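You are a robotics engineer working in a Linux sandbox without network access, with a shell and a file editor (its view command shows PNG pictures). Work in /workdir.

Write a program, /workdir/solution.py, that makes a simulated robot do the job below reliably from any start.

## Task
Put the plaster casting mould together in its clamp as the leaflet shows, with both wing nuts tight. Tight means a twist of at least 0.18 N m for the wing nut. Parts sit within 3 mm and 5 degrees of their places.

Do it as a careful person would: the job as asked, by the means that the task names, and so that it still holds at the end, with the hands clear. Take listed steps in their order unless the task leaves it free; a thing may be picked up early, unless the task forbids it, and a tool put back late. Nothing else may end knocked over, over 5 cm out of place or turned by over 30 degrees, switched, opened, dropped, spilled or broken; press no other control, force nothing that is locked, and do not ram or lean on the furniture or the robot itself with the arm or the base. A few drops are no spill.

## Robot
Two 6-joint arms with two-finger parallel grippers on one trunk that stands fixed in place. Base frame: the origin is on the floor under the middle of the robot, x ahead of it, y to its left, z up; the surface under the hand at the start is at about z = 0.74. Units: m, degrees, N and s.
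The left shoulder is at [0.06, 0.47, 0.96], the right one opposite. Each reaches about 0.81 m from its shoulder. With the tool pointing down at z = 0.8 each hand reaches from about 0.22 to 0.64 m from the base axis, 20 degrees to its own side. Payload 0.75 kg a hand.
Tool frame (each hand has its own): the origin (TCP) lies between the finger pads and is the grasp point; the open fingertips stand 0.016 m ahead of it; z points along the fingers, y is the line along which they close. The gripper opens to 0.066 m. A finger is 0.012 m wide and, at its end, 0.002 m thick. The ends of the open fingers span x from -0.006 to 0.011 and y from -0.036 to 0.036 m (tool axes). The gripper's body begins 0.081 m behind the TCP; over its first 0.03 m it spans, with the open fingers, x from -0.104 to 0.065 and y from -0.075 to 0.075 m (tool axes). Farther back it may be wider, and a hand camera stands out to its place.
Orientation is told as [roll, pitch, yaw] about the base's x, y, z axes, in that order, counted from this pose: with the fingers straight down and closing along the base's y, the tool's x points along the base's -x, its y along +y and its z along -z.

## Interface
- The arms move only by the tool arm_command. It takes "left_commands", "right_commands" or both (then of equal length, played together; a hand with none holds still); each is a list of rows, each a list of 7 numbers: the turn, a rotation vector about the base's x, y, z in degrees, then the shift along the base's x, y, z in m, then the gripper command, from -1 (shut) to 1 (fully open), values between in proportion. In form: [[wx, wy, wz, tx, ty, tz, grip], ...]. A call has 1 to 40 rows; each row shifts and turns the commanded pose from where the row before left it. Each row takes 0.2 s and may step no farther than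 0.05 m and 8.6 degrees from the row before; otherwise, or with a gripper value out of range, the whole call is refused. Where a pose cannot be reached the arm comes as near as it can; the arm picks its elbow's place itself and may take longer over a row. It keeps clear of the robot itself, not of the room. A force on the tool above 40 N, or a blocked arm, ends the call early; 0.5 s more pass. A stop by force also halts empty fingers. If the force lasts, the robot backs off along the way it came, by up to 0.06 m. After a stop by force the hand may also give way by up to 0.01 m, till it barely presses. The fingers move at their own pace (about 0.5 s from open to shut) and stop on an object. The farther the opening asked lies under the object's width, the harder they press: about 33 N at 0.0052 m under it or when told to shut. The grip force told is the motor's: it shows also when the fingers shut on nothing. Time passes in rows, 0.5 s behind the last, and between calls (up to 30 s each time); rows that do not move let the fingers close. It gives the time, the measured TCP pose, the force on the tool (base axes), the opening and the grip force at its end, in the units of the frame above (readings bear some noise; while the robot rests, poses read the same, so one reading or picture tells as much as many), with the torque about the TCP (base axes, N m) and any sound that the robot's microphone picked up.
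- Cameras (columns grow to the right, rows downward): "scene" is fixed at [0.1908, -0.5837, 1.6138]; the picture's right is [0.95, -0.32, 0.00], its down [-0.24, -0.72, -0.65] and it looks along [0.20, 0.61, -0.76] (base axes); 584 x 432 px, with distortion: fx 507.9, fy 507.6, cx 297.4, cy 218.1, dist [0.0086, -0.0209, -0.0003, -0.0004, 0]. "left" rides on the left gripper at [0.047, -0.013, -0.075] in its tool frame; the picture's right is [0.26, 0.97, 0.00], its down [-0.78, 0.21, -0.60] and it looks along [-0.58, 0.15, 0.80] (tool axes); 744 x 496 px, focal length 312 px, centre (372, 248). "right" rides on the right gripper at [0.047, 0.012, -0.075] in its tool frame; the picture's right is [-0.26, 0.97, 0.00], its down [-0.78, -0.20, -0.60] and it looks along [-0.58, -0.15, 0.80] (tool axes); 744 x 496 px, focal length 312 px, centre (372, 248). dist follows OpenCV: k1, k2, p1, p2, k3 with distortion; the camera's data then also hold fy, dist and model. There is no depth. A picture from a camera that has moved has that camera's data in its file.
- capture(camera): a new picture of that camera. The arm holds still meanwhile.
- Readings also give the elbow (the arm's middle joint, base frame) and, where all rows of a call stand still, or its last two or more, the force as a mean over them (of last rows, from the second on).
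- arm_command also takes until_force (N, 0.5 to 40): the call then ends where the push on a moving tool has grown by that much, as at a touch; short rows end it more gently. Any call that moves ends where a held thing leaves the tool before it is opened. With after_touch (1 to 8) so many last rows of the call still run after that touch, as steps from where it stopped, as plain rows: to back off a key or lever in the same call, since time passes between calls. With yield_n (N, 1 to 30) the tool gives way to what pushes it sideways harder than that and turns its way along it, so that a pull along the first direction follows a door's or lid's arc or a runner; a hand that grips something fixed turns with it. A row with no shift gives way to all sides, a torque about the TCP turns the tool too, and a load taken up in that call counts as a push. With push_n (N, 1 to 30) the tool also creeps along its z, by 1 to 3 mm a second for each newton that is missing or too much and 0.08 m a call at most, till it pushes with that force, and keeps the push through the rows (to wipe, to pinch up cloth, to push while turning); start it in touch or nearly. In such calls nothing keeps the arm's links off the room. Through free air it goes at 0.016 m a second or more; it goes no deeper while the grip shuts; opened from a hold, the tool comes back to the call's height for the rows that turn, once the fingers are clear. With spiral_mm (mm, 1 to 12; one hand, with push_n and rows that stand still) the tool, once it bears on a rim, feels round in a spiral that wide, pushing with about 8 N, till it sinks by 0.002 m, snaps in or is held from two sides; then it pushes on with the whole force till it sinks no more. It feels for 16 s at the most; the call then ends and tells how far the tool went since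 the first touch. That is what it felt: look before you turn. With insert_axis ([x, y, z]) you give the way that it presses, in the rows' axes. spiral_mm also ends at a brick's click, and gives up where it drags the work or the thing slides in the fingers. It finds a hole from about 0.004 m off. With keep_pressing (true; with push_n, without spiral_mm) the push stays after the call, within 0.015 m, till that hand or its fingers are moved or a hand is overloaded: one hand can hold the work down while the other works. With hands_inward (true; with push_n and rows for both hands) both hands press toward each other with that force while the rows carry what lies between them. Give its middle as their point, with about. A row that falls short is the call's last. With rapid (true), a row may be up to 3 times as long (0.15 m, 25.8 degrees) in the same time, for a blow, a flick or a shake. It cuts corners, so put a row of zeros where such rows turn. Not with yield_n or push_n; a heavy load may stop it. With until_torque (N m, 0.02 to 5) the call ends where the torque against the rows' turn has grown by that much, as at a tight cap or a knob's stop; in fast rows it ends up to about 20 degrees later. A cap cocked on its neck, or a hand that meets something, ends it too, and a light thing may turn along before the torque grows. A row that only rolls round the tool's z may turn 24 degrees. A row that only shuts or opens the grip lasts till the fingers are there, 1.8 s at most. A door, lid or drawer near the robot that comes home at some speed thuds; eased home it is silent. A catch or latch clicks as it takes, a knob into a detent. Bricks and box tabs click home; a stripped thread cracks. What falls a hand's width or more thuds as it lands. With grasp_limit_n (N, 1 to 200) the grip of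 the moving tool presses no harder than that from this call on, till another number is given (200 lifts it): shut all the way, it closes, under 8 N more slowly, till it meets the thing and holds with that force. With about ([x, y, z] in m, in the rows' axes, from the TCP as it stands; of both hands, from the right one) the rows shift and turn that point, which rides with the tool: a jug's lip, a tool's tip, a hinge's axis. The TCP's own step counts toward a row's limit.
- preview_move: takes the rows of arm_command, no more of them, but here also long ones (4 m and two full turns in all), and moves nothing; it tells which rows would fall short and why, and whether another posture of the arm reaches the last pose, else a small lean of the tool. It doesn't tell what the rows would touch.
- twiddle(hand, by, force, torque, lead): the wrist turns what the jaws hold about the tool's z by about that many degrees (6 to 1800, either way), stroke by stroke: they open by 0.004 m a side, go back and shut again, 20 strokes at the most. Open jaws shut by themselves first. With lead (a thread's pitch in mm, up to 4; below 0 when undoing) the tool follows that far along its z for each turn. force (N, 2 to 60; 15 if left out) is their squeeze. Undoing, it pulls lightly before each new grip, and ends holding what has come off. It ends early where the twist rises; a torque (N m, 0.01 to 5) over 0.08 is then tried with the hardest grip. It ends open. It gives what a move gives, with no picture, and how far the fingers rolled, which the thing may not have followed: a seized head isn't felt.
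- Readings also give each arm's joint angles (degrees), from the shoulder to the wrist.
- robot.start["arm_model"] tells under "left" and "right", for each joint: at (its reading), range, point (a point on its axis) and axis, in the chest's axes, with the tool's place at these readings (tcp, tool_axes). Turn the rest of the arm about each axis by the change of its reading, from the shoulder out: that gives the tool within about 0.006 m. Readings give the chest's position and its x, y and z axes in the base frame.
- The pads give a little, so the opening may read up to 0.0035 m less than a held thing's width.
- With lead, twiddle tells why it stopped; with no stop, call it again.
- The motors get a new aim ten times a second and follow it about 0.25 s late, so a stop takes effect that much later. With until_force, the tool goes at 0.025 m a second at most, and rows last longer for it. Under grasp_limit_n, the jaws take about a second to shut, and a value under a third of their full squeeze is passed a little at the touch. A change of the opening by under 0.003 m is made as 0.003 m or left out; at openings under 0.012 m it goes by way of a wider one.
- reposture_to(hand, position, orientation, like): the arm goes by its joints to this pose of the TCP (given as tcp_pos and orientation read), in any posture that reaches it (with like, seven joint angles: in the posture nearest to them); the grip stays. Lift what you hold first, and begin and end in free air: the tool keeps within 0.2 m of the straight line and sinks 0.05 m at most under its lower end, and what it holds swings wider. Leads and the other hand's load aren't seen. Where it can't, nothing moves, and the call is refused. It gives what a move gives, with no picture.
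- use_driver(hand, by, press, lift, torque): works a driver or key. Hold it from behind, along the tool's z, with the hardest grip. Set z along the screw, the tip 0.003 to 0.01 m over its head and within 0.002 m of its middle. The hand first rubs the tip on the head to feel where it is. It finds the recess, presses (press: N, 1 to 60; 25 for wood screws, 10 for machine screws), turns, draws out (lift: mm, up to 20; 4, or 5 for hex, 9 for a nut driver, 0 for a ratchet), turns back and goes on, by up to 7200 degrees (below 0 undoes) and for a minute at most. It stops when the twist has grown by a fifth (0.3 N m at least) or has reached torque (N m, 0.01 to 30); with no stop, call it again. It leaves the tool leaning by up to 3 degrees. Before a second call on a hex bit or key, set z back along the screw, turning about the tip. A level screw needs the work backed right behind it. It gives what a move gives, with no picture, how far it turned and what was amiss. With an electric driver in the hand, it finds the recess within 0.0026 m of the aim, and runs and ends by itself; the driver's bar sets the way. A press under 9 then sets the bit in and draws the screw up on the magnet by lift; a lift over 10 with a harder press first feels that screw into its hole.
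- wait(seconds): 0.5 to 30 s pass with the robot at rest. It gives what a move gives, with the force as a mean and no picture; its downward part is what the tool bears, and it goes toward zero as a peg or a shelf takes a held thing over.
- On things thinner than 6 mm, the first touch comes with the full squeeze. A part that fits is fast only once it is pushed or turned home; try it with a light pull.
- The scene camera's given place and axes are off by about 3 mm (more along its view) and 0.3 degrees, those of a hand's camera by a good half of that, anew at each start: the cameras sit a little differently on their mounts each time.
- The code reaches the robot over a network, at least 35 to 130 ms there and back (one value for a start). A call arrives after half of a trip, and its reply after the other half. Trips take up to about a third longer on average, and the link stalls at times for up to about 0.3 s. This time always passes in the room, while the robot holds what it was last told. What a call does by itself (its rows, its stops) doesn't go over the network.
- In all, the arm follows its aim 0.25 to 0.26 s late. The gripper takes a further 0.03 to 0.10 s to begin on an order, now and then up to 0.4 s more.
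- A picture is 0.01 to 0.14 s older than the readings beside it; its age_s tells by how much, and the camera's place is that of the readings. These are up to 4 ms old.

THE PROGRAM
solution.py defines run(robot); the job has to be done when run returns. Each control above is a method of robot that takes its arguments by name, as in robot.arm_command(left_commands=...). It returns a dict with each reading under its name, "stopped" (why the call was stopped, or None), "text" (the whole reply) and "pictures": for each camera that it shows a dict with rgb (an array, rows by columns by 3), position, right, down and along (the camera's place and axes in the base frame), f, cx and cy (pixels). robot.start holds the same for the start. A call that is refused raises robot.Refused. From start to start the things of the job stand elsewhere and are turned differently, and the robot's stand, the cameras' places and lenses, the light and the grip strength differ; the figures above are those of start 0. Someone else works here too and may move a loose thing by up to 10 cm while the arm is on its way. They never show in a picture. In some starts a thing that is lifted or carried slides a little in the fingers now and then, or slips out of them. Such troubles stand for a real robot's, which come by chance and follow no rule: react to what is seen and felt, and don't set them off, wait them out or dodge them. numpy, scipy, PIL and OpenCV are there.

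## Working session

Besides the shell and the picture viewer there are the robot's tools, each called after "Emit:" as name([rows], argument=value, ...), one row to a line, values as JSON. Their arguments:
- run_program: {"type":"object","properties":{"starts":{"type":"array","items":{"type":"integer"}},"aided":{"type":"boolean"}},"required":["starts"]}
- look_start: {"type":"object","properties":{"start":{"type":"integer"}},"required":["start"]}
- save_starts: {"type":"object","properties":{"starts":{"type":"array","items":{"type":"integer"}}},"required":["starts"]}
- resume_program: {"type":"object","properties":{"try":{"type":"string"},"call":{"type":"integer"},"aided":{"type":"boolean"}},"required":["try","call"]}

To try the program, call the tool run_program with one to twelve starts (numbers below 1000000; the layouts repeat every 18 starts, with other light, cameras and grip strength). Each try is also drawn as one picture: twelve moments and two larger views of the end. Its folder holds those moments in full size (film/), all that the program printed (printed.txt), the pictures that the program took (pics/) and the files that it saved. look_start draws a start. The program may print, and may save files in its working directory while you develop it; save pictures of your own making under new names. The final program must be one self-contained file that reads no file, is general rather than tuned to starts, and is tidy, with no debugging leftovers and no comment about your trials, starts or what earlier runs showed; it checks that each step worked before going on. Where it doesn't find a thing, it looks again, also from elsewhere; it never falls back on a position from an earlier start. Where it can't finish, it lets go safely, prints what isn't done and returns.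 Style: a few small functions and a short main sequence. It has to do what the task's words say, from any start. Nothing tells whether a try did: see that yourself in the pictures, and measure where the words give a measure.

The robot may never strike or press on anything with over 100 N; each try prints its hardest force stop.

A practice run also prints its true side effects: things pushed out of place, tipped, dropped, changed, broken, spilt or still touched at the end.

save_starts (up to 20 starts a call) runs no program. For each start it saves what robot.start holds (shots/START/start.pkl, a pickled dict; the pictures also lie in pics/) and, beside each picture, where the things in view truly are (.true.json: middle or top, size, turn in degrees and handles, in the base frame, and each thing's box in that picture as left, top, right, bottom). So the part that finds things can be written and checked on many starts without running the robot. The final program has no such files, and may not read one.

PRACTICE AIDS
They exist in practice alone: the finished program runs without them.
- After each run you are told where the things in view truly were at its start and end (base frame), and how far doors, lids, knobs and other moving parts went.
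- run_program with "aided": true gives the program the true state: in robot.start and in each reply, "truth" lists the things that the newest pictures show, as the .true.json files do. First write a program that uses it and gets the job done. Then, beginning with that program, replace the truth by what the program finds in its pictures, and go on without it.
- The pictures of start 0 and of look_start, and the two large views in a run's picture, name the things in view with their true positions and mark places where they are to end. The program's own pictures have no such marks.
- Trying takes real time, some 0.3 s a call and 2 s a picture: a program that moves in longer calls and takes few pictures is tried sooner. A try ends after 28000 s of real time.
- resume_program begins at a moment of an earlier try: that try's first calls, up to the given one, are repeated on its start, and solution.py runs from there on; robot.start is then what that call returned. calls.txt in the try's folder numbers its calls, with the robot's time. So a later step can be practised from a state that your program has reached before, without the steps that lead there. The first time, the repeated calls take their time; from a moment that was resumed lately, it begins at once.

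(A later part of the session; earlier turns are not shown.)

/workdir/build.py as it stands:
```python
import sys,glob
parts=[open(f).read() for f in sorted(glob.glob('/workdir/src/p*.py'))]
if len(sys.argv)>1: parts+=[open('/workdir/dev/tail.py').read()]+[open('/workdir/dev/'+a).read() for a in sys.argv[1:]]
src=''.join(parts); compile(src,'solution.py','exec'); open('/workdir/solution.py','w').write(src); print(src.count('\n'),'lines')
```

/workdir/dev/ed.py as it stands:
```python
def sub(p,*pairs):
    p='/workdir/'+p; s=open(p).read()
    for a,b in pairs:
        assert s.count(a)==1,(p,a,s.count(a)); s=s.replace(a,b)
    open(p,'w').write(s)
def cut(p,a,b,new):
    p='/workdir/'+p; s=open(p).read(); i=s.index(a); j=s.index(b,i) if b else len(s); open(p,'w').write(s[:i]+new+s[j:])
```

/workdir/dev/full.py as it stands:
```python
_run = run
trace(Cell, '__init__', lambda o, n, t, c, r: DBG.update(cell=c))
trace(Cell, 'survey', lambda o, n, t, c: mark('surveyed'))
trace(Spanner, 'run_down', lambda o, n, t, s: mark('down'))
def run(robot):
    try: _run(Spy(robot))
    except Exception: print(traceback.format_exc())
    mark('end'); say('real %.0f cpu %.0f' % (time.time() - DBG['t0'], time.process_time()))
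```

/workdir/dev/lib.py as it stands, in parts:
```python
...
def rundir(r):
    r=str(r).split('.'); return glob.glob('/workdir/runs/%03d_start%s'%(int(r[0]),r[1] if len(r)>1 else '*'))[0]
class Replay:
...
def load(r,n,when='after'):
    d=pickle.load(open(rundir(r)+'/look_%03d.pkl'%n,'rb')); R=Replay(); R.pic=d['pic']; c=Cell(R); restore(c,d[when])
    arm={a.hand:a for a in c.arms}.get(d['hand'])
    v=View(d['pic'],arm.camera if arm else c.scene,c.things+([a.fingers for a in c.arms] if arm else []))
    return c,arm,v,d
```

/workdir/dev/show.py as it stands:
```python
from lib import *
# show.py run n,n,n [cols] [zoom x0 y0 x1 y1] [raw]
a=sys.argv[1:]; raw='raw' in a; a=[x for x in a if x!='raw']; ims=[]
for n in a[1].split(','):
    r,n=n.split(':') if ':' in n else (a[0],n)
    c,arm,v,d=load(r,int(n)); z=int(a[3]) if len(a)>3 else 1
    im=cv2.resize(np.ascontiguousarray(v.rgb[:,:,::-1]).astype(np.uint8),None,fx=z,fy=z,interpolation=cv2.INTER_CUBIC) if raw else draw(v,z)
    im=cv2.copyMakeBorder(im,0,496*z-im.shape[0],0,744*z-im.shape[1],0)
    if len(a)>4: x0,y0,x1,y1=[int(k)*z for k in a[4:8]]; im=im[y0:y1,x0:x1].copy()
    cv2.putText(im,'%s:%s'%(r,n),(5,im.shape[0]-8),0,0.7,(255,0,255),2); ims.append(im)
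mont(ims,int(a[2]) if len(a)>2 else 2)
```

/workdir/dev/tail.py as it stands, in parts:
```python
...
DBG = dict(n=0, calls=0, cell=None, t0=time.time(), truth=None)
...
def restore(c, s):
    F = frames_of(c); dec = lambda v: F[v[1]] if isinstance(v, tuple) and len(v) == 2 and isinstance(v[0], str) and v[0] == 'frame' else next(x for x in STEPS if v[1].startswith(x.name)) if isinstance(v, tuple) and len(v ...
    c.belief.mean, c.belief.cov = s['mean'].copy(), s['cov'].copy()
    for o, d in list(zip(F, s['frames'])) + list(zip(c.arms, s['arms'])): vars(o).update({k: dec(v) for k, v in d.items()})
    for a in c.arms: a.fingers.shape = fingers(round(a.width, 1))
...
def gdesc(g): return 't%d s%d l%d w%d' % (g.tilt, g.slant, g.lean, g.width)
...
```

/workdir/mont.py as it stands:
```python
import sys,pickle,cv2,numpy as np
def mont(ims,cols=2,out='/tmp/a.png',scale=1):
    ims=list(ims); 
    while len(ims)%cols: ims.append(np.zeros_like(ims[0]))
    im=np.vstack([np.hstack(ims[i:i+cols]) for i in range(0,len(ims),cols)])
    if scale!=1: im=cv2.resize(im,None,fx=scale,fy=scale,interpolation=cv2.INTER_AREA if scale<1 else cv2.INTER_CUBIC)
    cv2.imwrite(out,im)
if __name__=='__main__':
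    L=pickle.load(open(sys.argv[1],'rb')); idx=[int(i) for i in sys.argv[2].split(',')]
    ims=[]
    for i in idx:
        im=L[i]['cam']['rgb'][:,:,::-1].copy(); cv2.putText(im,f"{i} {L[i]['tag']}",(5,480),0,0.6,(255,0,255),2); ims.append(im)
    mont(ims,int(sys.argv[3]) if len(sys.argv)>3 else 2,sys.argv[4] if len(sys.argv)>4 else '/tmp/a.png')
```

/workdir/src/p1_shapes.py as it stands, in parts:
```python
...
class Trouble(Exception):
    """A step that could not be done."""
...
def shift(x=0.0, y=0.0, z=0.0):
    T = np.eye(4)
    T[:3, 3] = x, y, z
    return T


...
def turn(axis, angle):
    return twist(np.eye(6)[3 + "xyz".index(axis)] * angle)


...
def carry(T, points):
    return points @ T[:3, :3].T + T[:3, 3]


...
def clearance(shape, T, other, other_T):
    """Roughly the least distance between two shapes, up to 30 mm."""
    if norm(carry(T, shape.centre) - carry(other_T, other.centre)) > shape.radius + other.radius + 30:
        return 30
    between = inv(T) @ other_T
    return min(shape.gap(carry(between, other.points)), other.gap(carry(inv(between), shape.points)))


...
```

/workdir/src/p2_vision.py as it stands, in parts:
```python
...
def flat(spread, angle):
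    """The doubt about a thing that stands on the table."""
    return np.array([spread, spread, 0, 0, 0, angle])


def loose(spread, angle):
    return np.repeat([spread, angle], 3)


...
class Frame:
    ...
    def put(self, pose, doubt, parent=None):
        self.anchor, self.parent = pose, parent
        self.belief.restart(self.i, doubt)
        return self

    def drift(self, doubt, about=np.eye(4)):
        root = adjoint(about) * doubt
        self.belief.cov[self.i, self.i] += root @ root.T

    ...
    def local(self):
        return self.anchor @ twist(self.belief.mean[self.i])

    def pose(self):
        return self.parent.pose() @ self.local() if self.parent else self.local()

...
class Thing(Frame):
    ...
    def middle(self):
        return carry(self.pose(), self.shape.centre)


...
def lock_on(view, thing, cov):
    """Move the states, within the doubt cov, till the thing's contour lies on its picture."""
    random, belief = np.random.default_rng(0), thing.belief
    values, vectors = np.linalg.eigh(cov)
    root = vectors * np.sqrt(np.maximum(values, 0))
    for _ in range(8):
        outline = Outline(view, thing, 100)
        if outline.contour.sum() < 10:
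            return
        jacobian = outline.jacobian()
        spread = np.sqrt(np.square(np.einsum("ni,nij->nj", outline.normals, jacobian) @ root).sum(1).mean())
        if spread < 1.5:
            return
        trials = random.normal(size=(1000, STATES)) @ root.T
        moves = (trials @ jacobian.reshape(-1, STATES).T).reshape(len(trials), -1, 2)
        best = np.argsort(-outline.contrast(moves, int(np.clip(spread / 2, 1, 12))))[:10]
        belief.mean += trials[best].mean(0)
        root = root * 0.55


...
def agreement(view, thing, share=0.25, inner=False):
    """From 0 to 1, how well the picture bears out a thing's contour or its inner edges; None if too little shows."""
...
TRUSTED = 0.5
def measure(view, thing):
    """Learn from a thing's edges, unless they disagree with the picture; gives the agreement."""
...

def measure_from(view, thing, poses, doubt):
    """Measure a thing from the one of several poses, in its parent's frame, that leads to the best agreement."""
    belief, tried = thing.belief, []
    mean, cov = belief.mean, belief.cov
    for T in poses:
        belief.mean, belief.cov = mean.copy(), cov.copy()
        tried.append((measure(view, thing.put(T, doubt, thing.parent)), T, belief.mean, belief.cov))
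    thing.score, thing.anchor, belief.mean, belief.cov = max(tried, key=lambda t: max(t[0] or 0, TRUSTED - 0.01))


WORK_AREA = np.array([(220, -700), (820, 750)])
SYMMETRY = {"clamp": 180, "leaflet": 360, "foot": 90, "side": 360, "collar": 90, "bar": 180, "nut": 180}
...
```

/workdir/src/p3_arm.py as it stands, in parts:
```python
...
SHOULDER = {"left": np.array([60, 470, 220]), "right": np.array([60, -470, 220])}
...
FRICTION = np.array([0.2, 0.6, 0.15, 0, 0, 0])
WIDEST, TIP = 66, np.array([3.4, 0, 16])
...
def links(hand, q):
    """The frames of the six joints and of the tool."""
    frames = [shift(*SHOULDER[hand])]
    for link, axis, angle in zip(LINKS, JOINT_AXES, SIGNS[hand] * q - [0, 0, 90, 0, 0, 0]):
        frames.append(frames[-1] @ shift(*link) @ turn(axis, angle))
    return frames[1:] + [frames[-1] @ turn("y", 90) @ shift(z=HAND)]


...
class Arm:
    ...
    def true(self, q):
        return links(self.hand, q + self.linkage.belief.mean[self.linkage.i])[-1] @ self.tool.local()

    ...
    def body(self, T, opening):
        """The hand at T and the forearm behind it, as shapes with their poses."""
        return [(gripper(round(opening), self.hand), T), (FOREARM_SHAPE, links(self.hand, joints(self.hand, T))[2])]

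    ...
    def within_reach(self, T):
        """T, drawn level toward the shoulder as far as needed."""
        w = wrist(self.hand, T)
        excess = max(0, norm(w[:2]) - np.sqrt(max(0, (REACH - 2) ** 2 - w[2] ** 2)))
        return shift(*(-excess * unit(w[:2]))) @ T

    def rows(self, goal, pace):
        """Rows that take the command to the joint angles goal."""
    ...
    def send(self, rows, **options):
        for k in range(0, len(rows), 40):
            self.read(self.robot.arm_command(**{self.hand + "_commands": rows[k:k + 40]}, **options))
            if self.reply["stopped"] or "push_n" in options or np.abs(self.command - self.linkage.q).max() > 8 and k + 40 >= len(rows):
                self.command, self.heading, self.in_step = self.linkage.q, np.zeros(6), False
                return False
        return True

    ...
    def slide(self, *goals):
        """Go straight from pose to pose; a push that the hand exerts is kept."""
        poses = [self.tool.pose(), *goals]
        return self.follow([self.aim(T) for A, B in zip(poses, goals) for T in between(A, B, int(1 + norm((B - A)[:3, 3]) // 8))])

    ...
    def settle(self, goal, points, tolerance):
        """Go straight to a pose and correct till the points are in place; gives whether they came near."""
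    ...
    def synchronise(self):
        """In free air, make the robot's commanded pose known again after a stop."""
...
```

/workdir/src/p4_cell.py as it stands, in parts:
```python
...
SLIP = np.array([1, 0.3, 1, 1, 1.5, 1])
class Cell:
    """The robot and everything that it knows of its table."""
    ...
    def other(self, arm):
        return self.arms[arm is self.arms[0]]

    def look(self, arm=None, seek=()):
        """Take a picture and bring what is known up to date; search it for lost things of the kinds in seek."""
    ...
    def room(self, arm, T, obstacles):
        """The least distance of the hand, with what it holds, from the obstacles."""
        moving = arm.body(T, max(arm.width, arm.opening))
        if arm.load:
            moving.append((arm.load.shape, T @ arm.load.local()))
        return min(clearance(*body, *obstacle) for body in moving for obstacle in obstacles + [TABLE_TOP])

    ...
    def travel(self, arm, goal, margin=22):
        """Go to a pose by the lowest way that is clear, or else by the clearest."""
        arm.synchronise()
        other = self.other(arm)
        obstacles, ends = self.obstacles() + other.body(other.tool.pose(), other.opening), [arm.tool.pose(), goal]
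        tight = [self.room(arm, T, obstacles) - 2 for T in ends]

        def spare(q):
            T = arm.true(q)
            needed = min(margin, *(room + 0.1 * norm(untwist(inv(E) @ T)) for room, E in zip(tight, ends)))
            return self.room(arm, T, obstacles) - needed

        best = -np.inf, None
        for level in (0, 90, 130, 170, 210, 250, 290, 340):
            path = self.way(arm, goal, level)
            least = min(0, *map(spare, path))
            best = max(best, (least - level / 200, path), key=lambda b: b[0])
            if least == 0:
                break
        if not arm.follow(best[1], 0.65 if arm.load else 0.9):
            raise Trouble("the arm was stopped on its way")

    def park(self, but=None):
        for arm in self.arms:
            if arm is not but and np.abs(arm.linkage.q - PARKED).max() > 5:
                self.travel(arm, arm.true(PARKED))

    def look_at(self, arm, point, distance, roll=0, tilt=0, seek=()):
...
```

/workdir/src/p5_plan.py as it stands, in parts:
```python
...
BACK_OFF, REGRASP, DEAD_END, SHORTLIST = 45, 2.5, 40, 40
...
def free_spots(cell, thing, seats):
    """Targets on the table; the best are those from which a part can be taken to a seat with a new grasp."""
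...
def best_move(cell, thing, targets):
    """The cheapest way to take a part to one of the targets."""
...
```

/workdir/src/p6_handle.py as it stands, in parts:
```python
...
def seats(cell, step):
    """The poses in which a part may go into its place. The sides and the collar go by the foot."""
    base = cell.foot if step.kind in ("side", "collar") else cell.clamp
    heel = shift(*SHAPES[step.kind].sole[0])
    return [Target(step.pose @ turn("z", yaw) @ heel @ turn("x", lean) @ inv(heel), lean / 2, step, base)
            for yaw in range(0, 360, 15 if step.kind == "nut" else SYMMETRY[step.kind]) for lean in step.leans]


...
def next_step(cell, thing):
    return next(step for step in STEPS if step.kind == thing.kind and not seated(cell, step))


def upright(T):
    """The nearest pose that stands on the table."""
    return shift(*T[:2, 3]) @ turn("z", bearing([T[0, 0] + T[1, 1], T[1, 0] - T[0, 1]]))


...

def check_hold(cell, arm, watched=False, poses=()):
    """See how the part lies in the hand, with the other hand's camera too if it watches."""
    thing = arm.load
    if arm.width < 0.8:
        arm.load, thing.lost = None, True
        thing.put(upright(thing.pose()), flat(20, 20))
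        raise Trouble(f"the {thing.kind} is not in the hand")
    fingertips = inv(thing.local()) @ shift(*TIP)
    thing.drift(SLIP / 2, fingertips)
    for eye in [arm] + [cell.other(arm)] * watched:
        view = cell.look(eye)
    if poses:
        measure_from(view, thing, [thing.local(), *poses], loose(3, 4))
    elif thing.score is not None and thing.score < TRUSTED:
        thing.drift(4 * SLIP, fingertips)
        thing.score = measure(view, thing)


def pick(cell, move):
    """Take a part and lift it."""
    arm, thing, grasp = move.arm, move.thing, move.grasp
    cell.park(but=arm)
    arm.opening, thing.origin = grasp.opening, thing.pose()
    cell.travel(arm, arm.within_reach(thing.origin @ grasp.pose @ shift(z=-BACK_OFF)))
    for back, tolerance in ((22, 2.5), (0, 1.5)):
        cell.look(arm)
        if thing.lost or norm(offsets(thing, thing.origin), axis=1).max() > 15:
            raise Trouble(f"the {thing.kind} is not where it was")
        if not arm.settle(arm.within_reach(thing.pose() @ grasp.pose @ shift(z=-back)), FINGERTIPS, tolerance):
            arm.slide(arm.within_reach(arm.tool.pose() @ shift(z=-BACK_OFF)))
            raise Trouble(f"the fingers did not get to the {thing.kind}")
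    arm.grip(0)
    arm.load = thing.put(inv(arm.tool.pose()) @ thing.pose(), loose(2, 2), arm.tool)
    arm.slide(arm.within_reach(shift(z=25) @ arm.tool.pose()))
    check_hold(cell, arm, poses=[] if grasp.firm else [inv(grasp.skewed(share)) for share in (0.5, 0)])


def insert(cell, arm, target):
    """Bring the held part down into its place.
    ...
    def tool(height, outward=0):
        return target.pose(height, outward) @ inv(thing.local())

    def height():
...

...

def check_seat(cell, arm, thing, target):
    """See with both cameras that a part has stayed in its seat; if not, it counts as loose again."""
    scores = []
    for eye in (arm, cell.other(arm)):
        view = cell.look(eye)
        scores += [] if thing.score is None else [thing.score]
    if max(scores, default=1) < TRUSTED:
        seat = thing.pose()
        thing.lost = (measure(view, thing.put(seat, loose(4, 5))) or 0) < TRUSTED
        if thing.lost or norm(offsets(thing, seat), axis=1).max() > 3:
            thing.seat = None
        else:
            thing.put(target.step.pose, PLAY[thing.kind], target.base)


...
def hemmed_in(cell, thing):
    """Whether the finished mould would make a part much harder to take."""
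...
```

```bash
cd /workdir/dev; sed -n 22,28p ../runs/024_start28/calls.txt; cat > t13.py <<'E'
from lib import *
c,arm,v,d=load('24.28',9); restore(c,pickle.load(open(rundir('24.28')+'/mark_22.pkl','rb')))
arm=c.arms[0]
t=next(t for t in c.parts if hemmed_in(c,t)); m=best_move(c,t,free_spots(c,t,seats(c,next_step(c,t))))
print(t.middle(),gdesc(m.grasp),c.clamp.pose()[:3,3])
def follow(path,pace):
    n=0
    for q in path:
        n+=len(arm.rows(q,pace)); T=arm.true(q)
        print(n,q.round(),T[:3,3].round(),[(k,o.kind,round(clearance(*b,o.shape,o.pose()))) for k,b in enumerate(arm.body(T,arm.opening)) for o in c.things if o.anchor is not None and clearance(*b,o.shape,o.pose())<30])
    return True
arm.follow=follow; arm.opening=m.grasp.opening; arm.in_step=True
c.travel(arm,arm.within_reach(t.pose()@m.grasp.pose@shift(z=-BACK_OFF)))
E
python t13.py; python show.py 24.28 85,86,87,93 2
```

```text
22 131.7 s capture
23 150.5 s arm_command
24 156.3 s arm_command
25 160.2 s reposture_to
26 161.7 s arm_command
27 161.9 s capture
28 165.2 s arm_command
[630.6   8.6  35. ] t-45 s0 l0 w15 [490.5 100.    0. ]
1 [ 64. -18. 103.  -2.  92.   2.] [189. 221. 350.] []
2 [ 63. -14. 101.  -3.  89.   4.] [208. 204. 346.] []
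3 [ 62. -11.  98.  -5.  86.   6.] [229. 187. 341.] []
4 [61. -7. 96. -6. 83.  8.] [249. 172. 336.] []
5 [60. -4. 94. -8. 81. 10.] [270. 157. 329.] []
6 [ 59.  -0.  92. -10.  78.  12.] [292. 142. 322.] []
7 [ 59.   3.  89. -11.  75.  15.] [313. 129. 314.] []
8 [ 58.   7.  87. -13.  72.  17.] [335. 116. 305.] []
9 [ 57.  10.  85. -14.  70.  19.] [356. 104. 296.] []
10 [ 56.  13.  82. -16.  67.  21.] [378.  93. 285.] []
11 [ 55.  17.  80. -17.  64.  23.] [399.  83. 274.] []
12 [ 54.  20.  78. -19.  62.  25.] [420.  73. 262.] []
13 [ 53.  24.  75. -20.  59.  27.] [440.  65. 249.] []
14 [ 52.  27.  73. -22.  56.  30.] [460.  57. 236.] []
15 [ 51.  31.  71. -23.  53.  32.] [480.  50. 221.] []
16 [ 50.  34.  68. -25.  51.  34.] [499.  45. 206.] []
17 [ 49.  38.  66. -27.  48.  36.] [517.  40. 191.] [(0, 'clamp', 26)]
18 [ 49.  41.  64. -28.  45.  38.] [534.  36. 174.] [(0, 'clamp', 22)]
19 [ 48.  45.  61. -30.  42.  40.] [551.  33. 157.] [(0, 'clamp', 20)]
20 [ 47.  48.  59. -31.  40.  43.] [566.  31. 139.] [(0, 'clamp', 16)]
21 [ 46.  51.  57. -33.  37.  45.] [581.  29. 121.] [(0, 'clamp', 10), (0, 'side', 28)]
22 [ 45.  55.  54. -34.  34.  47.] [594.  29. 102.] [(0, 'clamp', 9), (0, 'side', 12)]
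```

View /tmp/a.png

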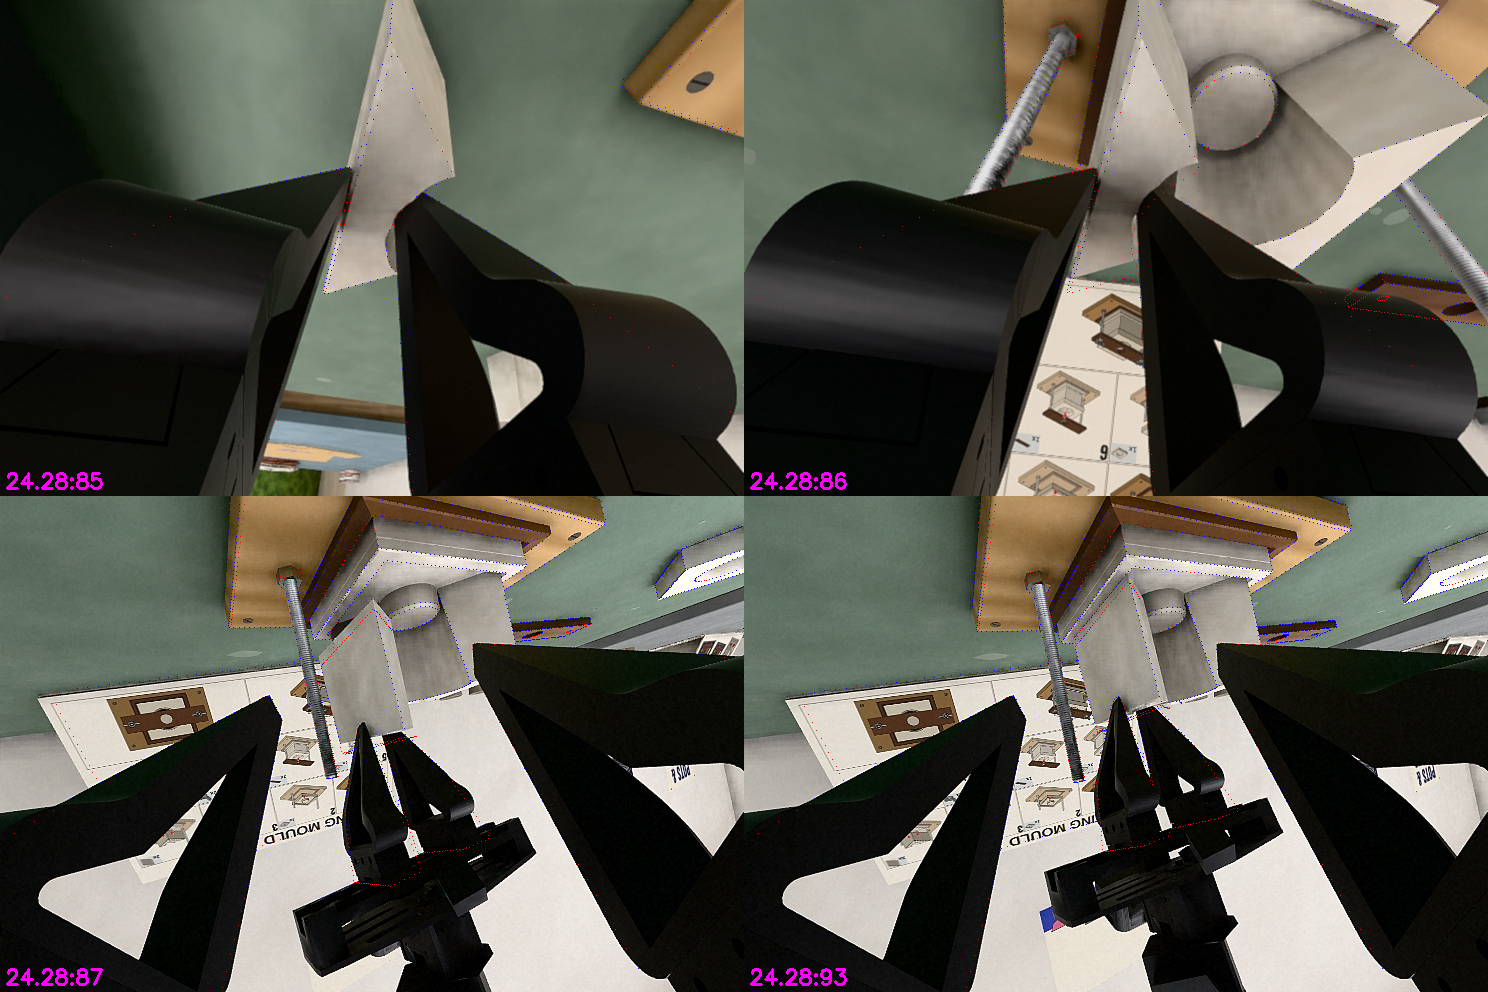

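```bash
cd /workdir/dev; cat > t14.py <<'E'
from lib import *
for r in ('24.28','24.29','24.33','23.4','23.9'):
    rows={0:[],1:[]}; c=Cell(Replay())
    for f in sorted(glob.glob(rundir(r)+'/look_*.pkl')):
        d=pickle.load(open(f,'rb'))
        if not d['hand']: continue
        restore(c,d['after']); k=int(d['hand']=='right'); a=c.arms[k]
        if not a.in_step or a.load or np.abs(a.heading[:3]).min()==0: continue
        F=links(a.hand,a.linkage.q); rad=[norm(T[:2,3]-SHOULDER[a.hand][:2])*np.sign((T[:2,3]-SHOULDER[a.hand][:2])@F[0][:2,0]) for T in (F[2],F[4],F[6])]
        rows[k].append(np.r_[a.command-a.linkage.q,a.heading,rad])
    for k in rows:
        R=np.array(rows[k]); out=[]
        for j in (1,2):
            arm_=(R[:,13]+R[:,14])/2-(R[:,12] if j==2 else 0)
            X=np.c_[np.ones(len(R)),arm_/100,R[:,6+j]]; b=np.linalg.lstsq(X,R[:,j],rcond=None)[0]; out.append('q%d %s res %.2f (raw %.2f)'%(j+1,b,(R[:,j]-X@b).std(),(R[:,j]-FRICTION[j]*R[:,6+j]).std()))
        print(r,k,len(R),*out)
E
python t14.py
```

```text
24.28 0 75 q2 [-0.7 -0.1  0.7] res 0.33 (raw 0.35) q3 [ 1.8 -0.9  0.5] res 0.69 (raw 0.85)
24.28 1 67 q2 [-0.9 -0.2  0.7] res 0.22 (raw 0.23) q3 [ 0.9 -0.2  0.4] res 0.39 (raw 0.45)
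24.29 0 60 q2 [-1.  -0.   0.6] res 0.37 (raw 0.37) q3 [ 0.1 -0.4  0.7] res 0.55 (raw 0.81)
24.29 1 54 q2 [ 2.2 -0.7  0.7] res 0.43 (raw 0.61) q3 [-0.7  0.2 -0.1] res 0.78 (raw 0.82)
24.33 0 52 q2 [-0.4 -0.2  0.8] res 0.20 (raw 0.30) q3 [-0.7  0.   0.4] res 0.36 (raw 0.43)
24.33 1 74 q2 [-1.  -0.1  0.9] res 0.25 (raw 0.31) q3 [-0.2 -0.1  0.3] res 0.45 (raw 0.48)
23.4 0 25 q2 [-0.1 -0.3  0.8] res 0.26 (raw 0.42) q3 [-0.3  0.1  0.4] res 0.59 (raw 0.63)
23.4 1 53 q2 [ 3.2 -0.8  0.9] res 0.28 (raw 0.37) q3 [-5.4  1.6  0.6] res 0.50 (raw 0.55)
23.9 0 35 q2 [-0.5 -0.2  0.8] res 0.27 (raw 0.29) q3 [-0.4 -0.1  0.2] res 0.31 (raw 0.32)
23.9 1 30 q2 [ 1.  -0.4  0.8] res 0.38 (raw 0.56) q3 [ 2.  -0.9  0.2] res 0.63 (raw 0.68)
```

```bash
cd /workdir/dev; cat > /tmp/e.py <<'E'
import sys; sys.path.insert(0,'/workdir/dev')
from ed import *
cut('src/p2_vision.py','def measure_from(','WORK_AREA','''def measure_from(views, thing, poses, doubt):
    """Measure a thing from the one of several poses, in its parent's frame, that leads to the best agreement."""
    belief, tried = thing.belief, []
    mean, cov = belief.mean, belief.cov
    for T in poses:
        belief.mean, belief.cov = mean.copy(), cov.copy()
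        thing.put(T, doubt, thing.parent)
        for view in views:
            measure(view, thing)
        score = np.mean([agreement(view, thing) or 0 for view in views])
        tried.append((score, T, belief.mean, belief.cov))
    best = max(tried, key=lambda t: t[0])
    keep_first = best[0] < max(TRUSTED, tried[0][0] + 0.05)
    thing.score, thing.anchor, belief.mean, belief.cov = tried[0] if keep_first else best


''')
sub('src/p4_cell.py',('measure_from(view, thing','measure_from([view], thing'),
('''            if least == 0:
                break
        if not arm.follow(best[1], 0.65 if arm.load else 0.9):
            raise Trouble("the arm was stopped on its way")
''','''            if least == 0:
                break
        path, careful = best[1], 0
        while careful < len(path) and self.room(arm, arm.true(path[-1 - careful]), obstacles) < margin + 5:
            careful += 1
        split = len(path) - careful
        for part, pace in ((path[:split], 0.65 if arm.load else 0.9), (path[split:], 0.25)):
            if not arm.follow(part, pace):
                raise Trouble("the arm was stopped on its way")
'''))
cut('src/p6_handle.py','def check_hold(','def pick(','''def check_hold(cell, arm, watched=False, poses=()):
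    """See how the part lies in the hand, with the other hand's camera too if it watches; it may have slid."""
    thing = arm.load
    if arm.width < 0.8:
        arm.load, thing.lost = None, True
        thing.put(upright(thing.pose()), flat(20, 20))
        raise Trouble(f"the {thing.kind} is not in the hand")
    fingertips = inv(thing.local()) @ shift(*TIP)
    thing.drift(SLIP / 2, fingertips)
    views = [cell.look(eye) for eye in [arm] + [cell.other(arm)] * watched]
    if poses or min(agreement(view, thing) or 1 for view in views) < 0.65:
        down = -arm.tool.pose()[2, :3]
        slid = [shift(*(TIP + way * down)) @ turn("y", angle) @ inv(fingertips) for way in (0, 4, 8, 12) for angle in (0, -6, 6)]
        measure_from(views, thing, slid + list(poses), loose(2, 2.5))


''')
cut('src/p6_handle.py','    for _ in range(8):\n        for lift','def check_seat','''    for _ in range(6):
        for lift, tolerance in ((9, 2.5), (5, 1.1 if target.step and not outward else 2)):
            height()
            arm.settle(tool(rim + lift, outward), carry(thing.local(), thing.shape.sole), tolerance)
        hovering = arm.command
        arm.slide(tool(rim + 2, outward), tool(rim + 1, -outward / 2), tool(rim - 5, -outward / 2))
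        if not target.step:
            return
        now = height()
        if now > max(1.5, rim - 6):
            circle = [turn("z", a) @ [2.5, 0, -2 - a / 60, 0] for a in range(0, 361, 45)]
            arm.slide(tool(now + 2), *[shift(*v[:3]) @ tool(now, -outward / 4) for v in circle], tool(now - 8))
            now = height()
        if now > rim - 2.5 and thing.kind in ("bar", "nut"):
            arm.send(arm.rows(arm.command, 1) * 2, push_n=5, spiral_mm=4, insert_axis=[0, 0, -1])
            now = height()
        if 2.5 < now < rim - 2.5:
            arm.slide(tool(-5))
            now = height()
        if now <= 2.5:
            return
        arm.send(arm.rows(hovering, 0.3))
        arm.slide(shift(z=8) @ arm.tool.pose())
        arm.synchronise()
    raise Trouble(f"the {thing.kind} does not go into its place")


''')
E
python /tmp/e.py; cat > t15.py <<'E'
import os; os.environ['LOUD']='1'
from lib import *
os.chdir('/tmp')
# redo a watched hold check from two saved looks
def redo(r,n):
    c,arm,v,d=load(r,n,'before'); d2=pickle.load(open(rundir(r)+'/look_%03d.pkl'%(n+1),'rb'))
    class R:
        def capture(s,camera): DBG['pic']=d['pic'] if camera==arm.hand else d2['pic']; return {'pictures':{camera:DBG['pic']}}
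    c.robot=R(); DBG['truth']=d['truth']; t=time.time(); check_hold(c,arm,True); print(r,n,'%.1fs'%(time.time()-t))
for a in sys.argv[1:]: redo(a.split(':')[0],int(a.split(':')[1]))
E
python t15.py 24.28:86 24.28:92 23.4:32 23.4:38 23.4:40 24.26:11 | grep -v look
```

```text
[0 0s]   held w 15.0 sc 0.748406857252121 [  21.6   35.4   74.7  -24.9    1.8 -178. ] err [ 4.5 -1.5  0.5]
24.28 86 4.5s
[0 0s]   held w 15.2 sc 0.7168938517570496 [ 20.6  31.6  76.8  23.   -7.5 178. ] err [ 5.  -2.4  0.5]
24.28 92 4.2s
[0 0s]   held w 15.8 sc 0.694775253534317 [ 22.4 -35.3  71.1  -1.   18.6  -0.4] err [ 1.9  4.4 -2. ]
23.4 32 4.8s
[0 0s]   held w 15.8 sc 0.6776454299688339 [ 23.3 -34.6  69.   -2.4  19.    0.2] err [2.2 4.7 0.6]
23.4 38 5.0s
[0 0s]   held w 15.8 sc 0.7049562633037567 [ 21.5 -33.3  70.9  -3.3  17.2   0.4] err [2.1 3.6 0.8]
23.4 40 5.1s
[0 0s]   held w 41.2 sc 0.5797834247350693 [ 9.6  0.1 32.2  5.9 14.3 44.6] err [0.7 0.4 0.5]
24.26 11 5.7s
```

```bash
cd /workdir; python build.py full.py
```

```text
1562 lines
```

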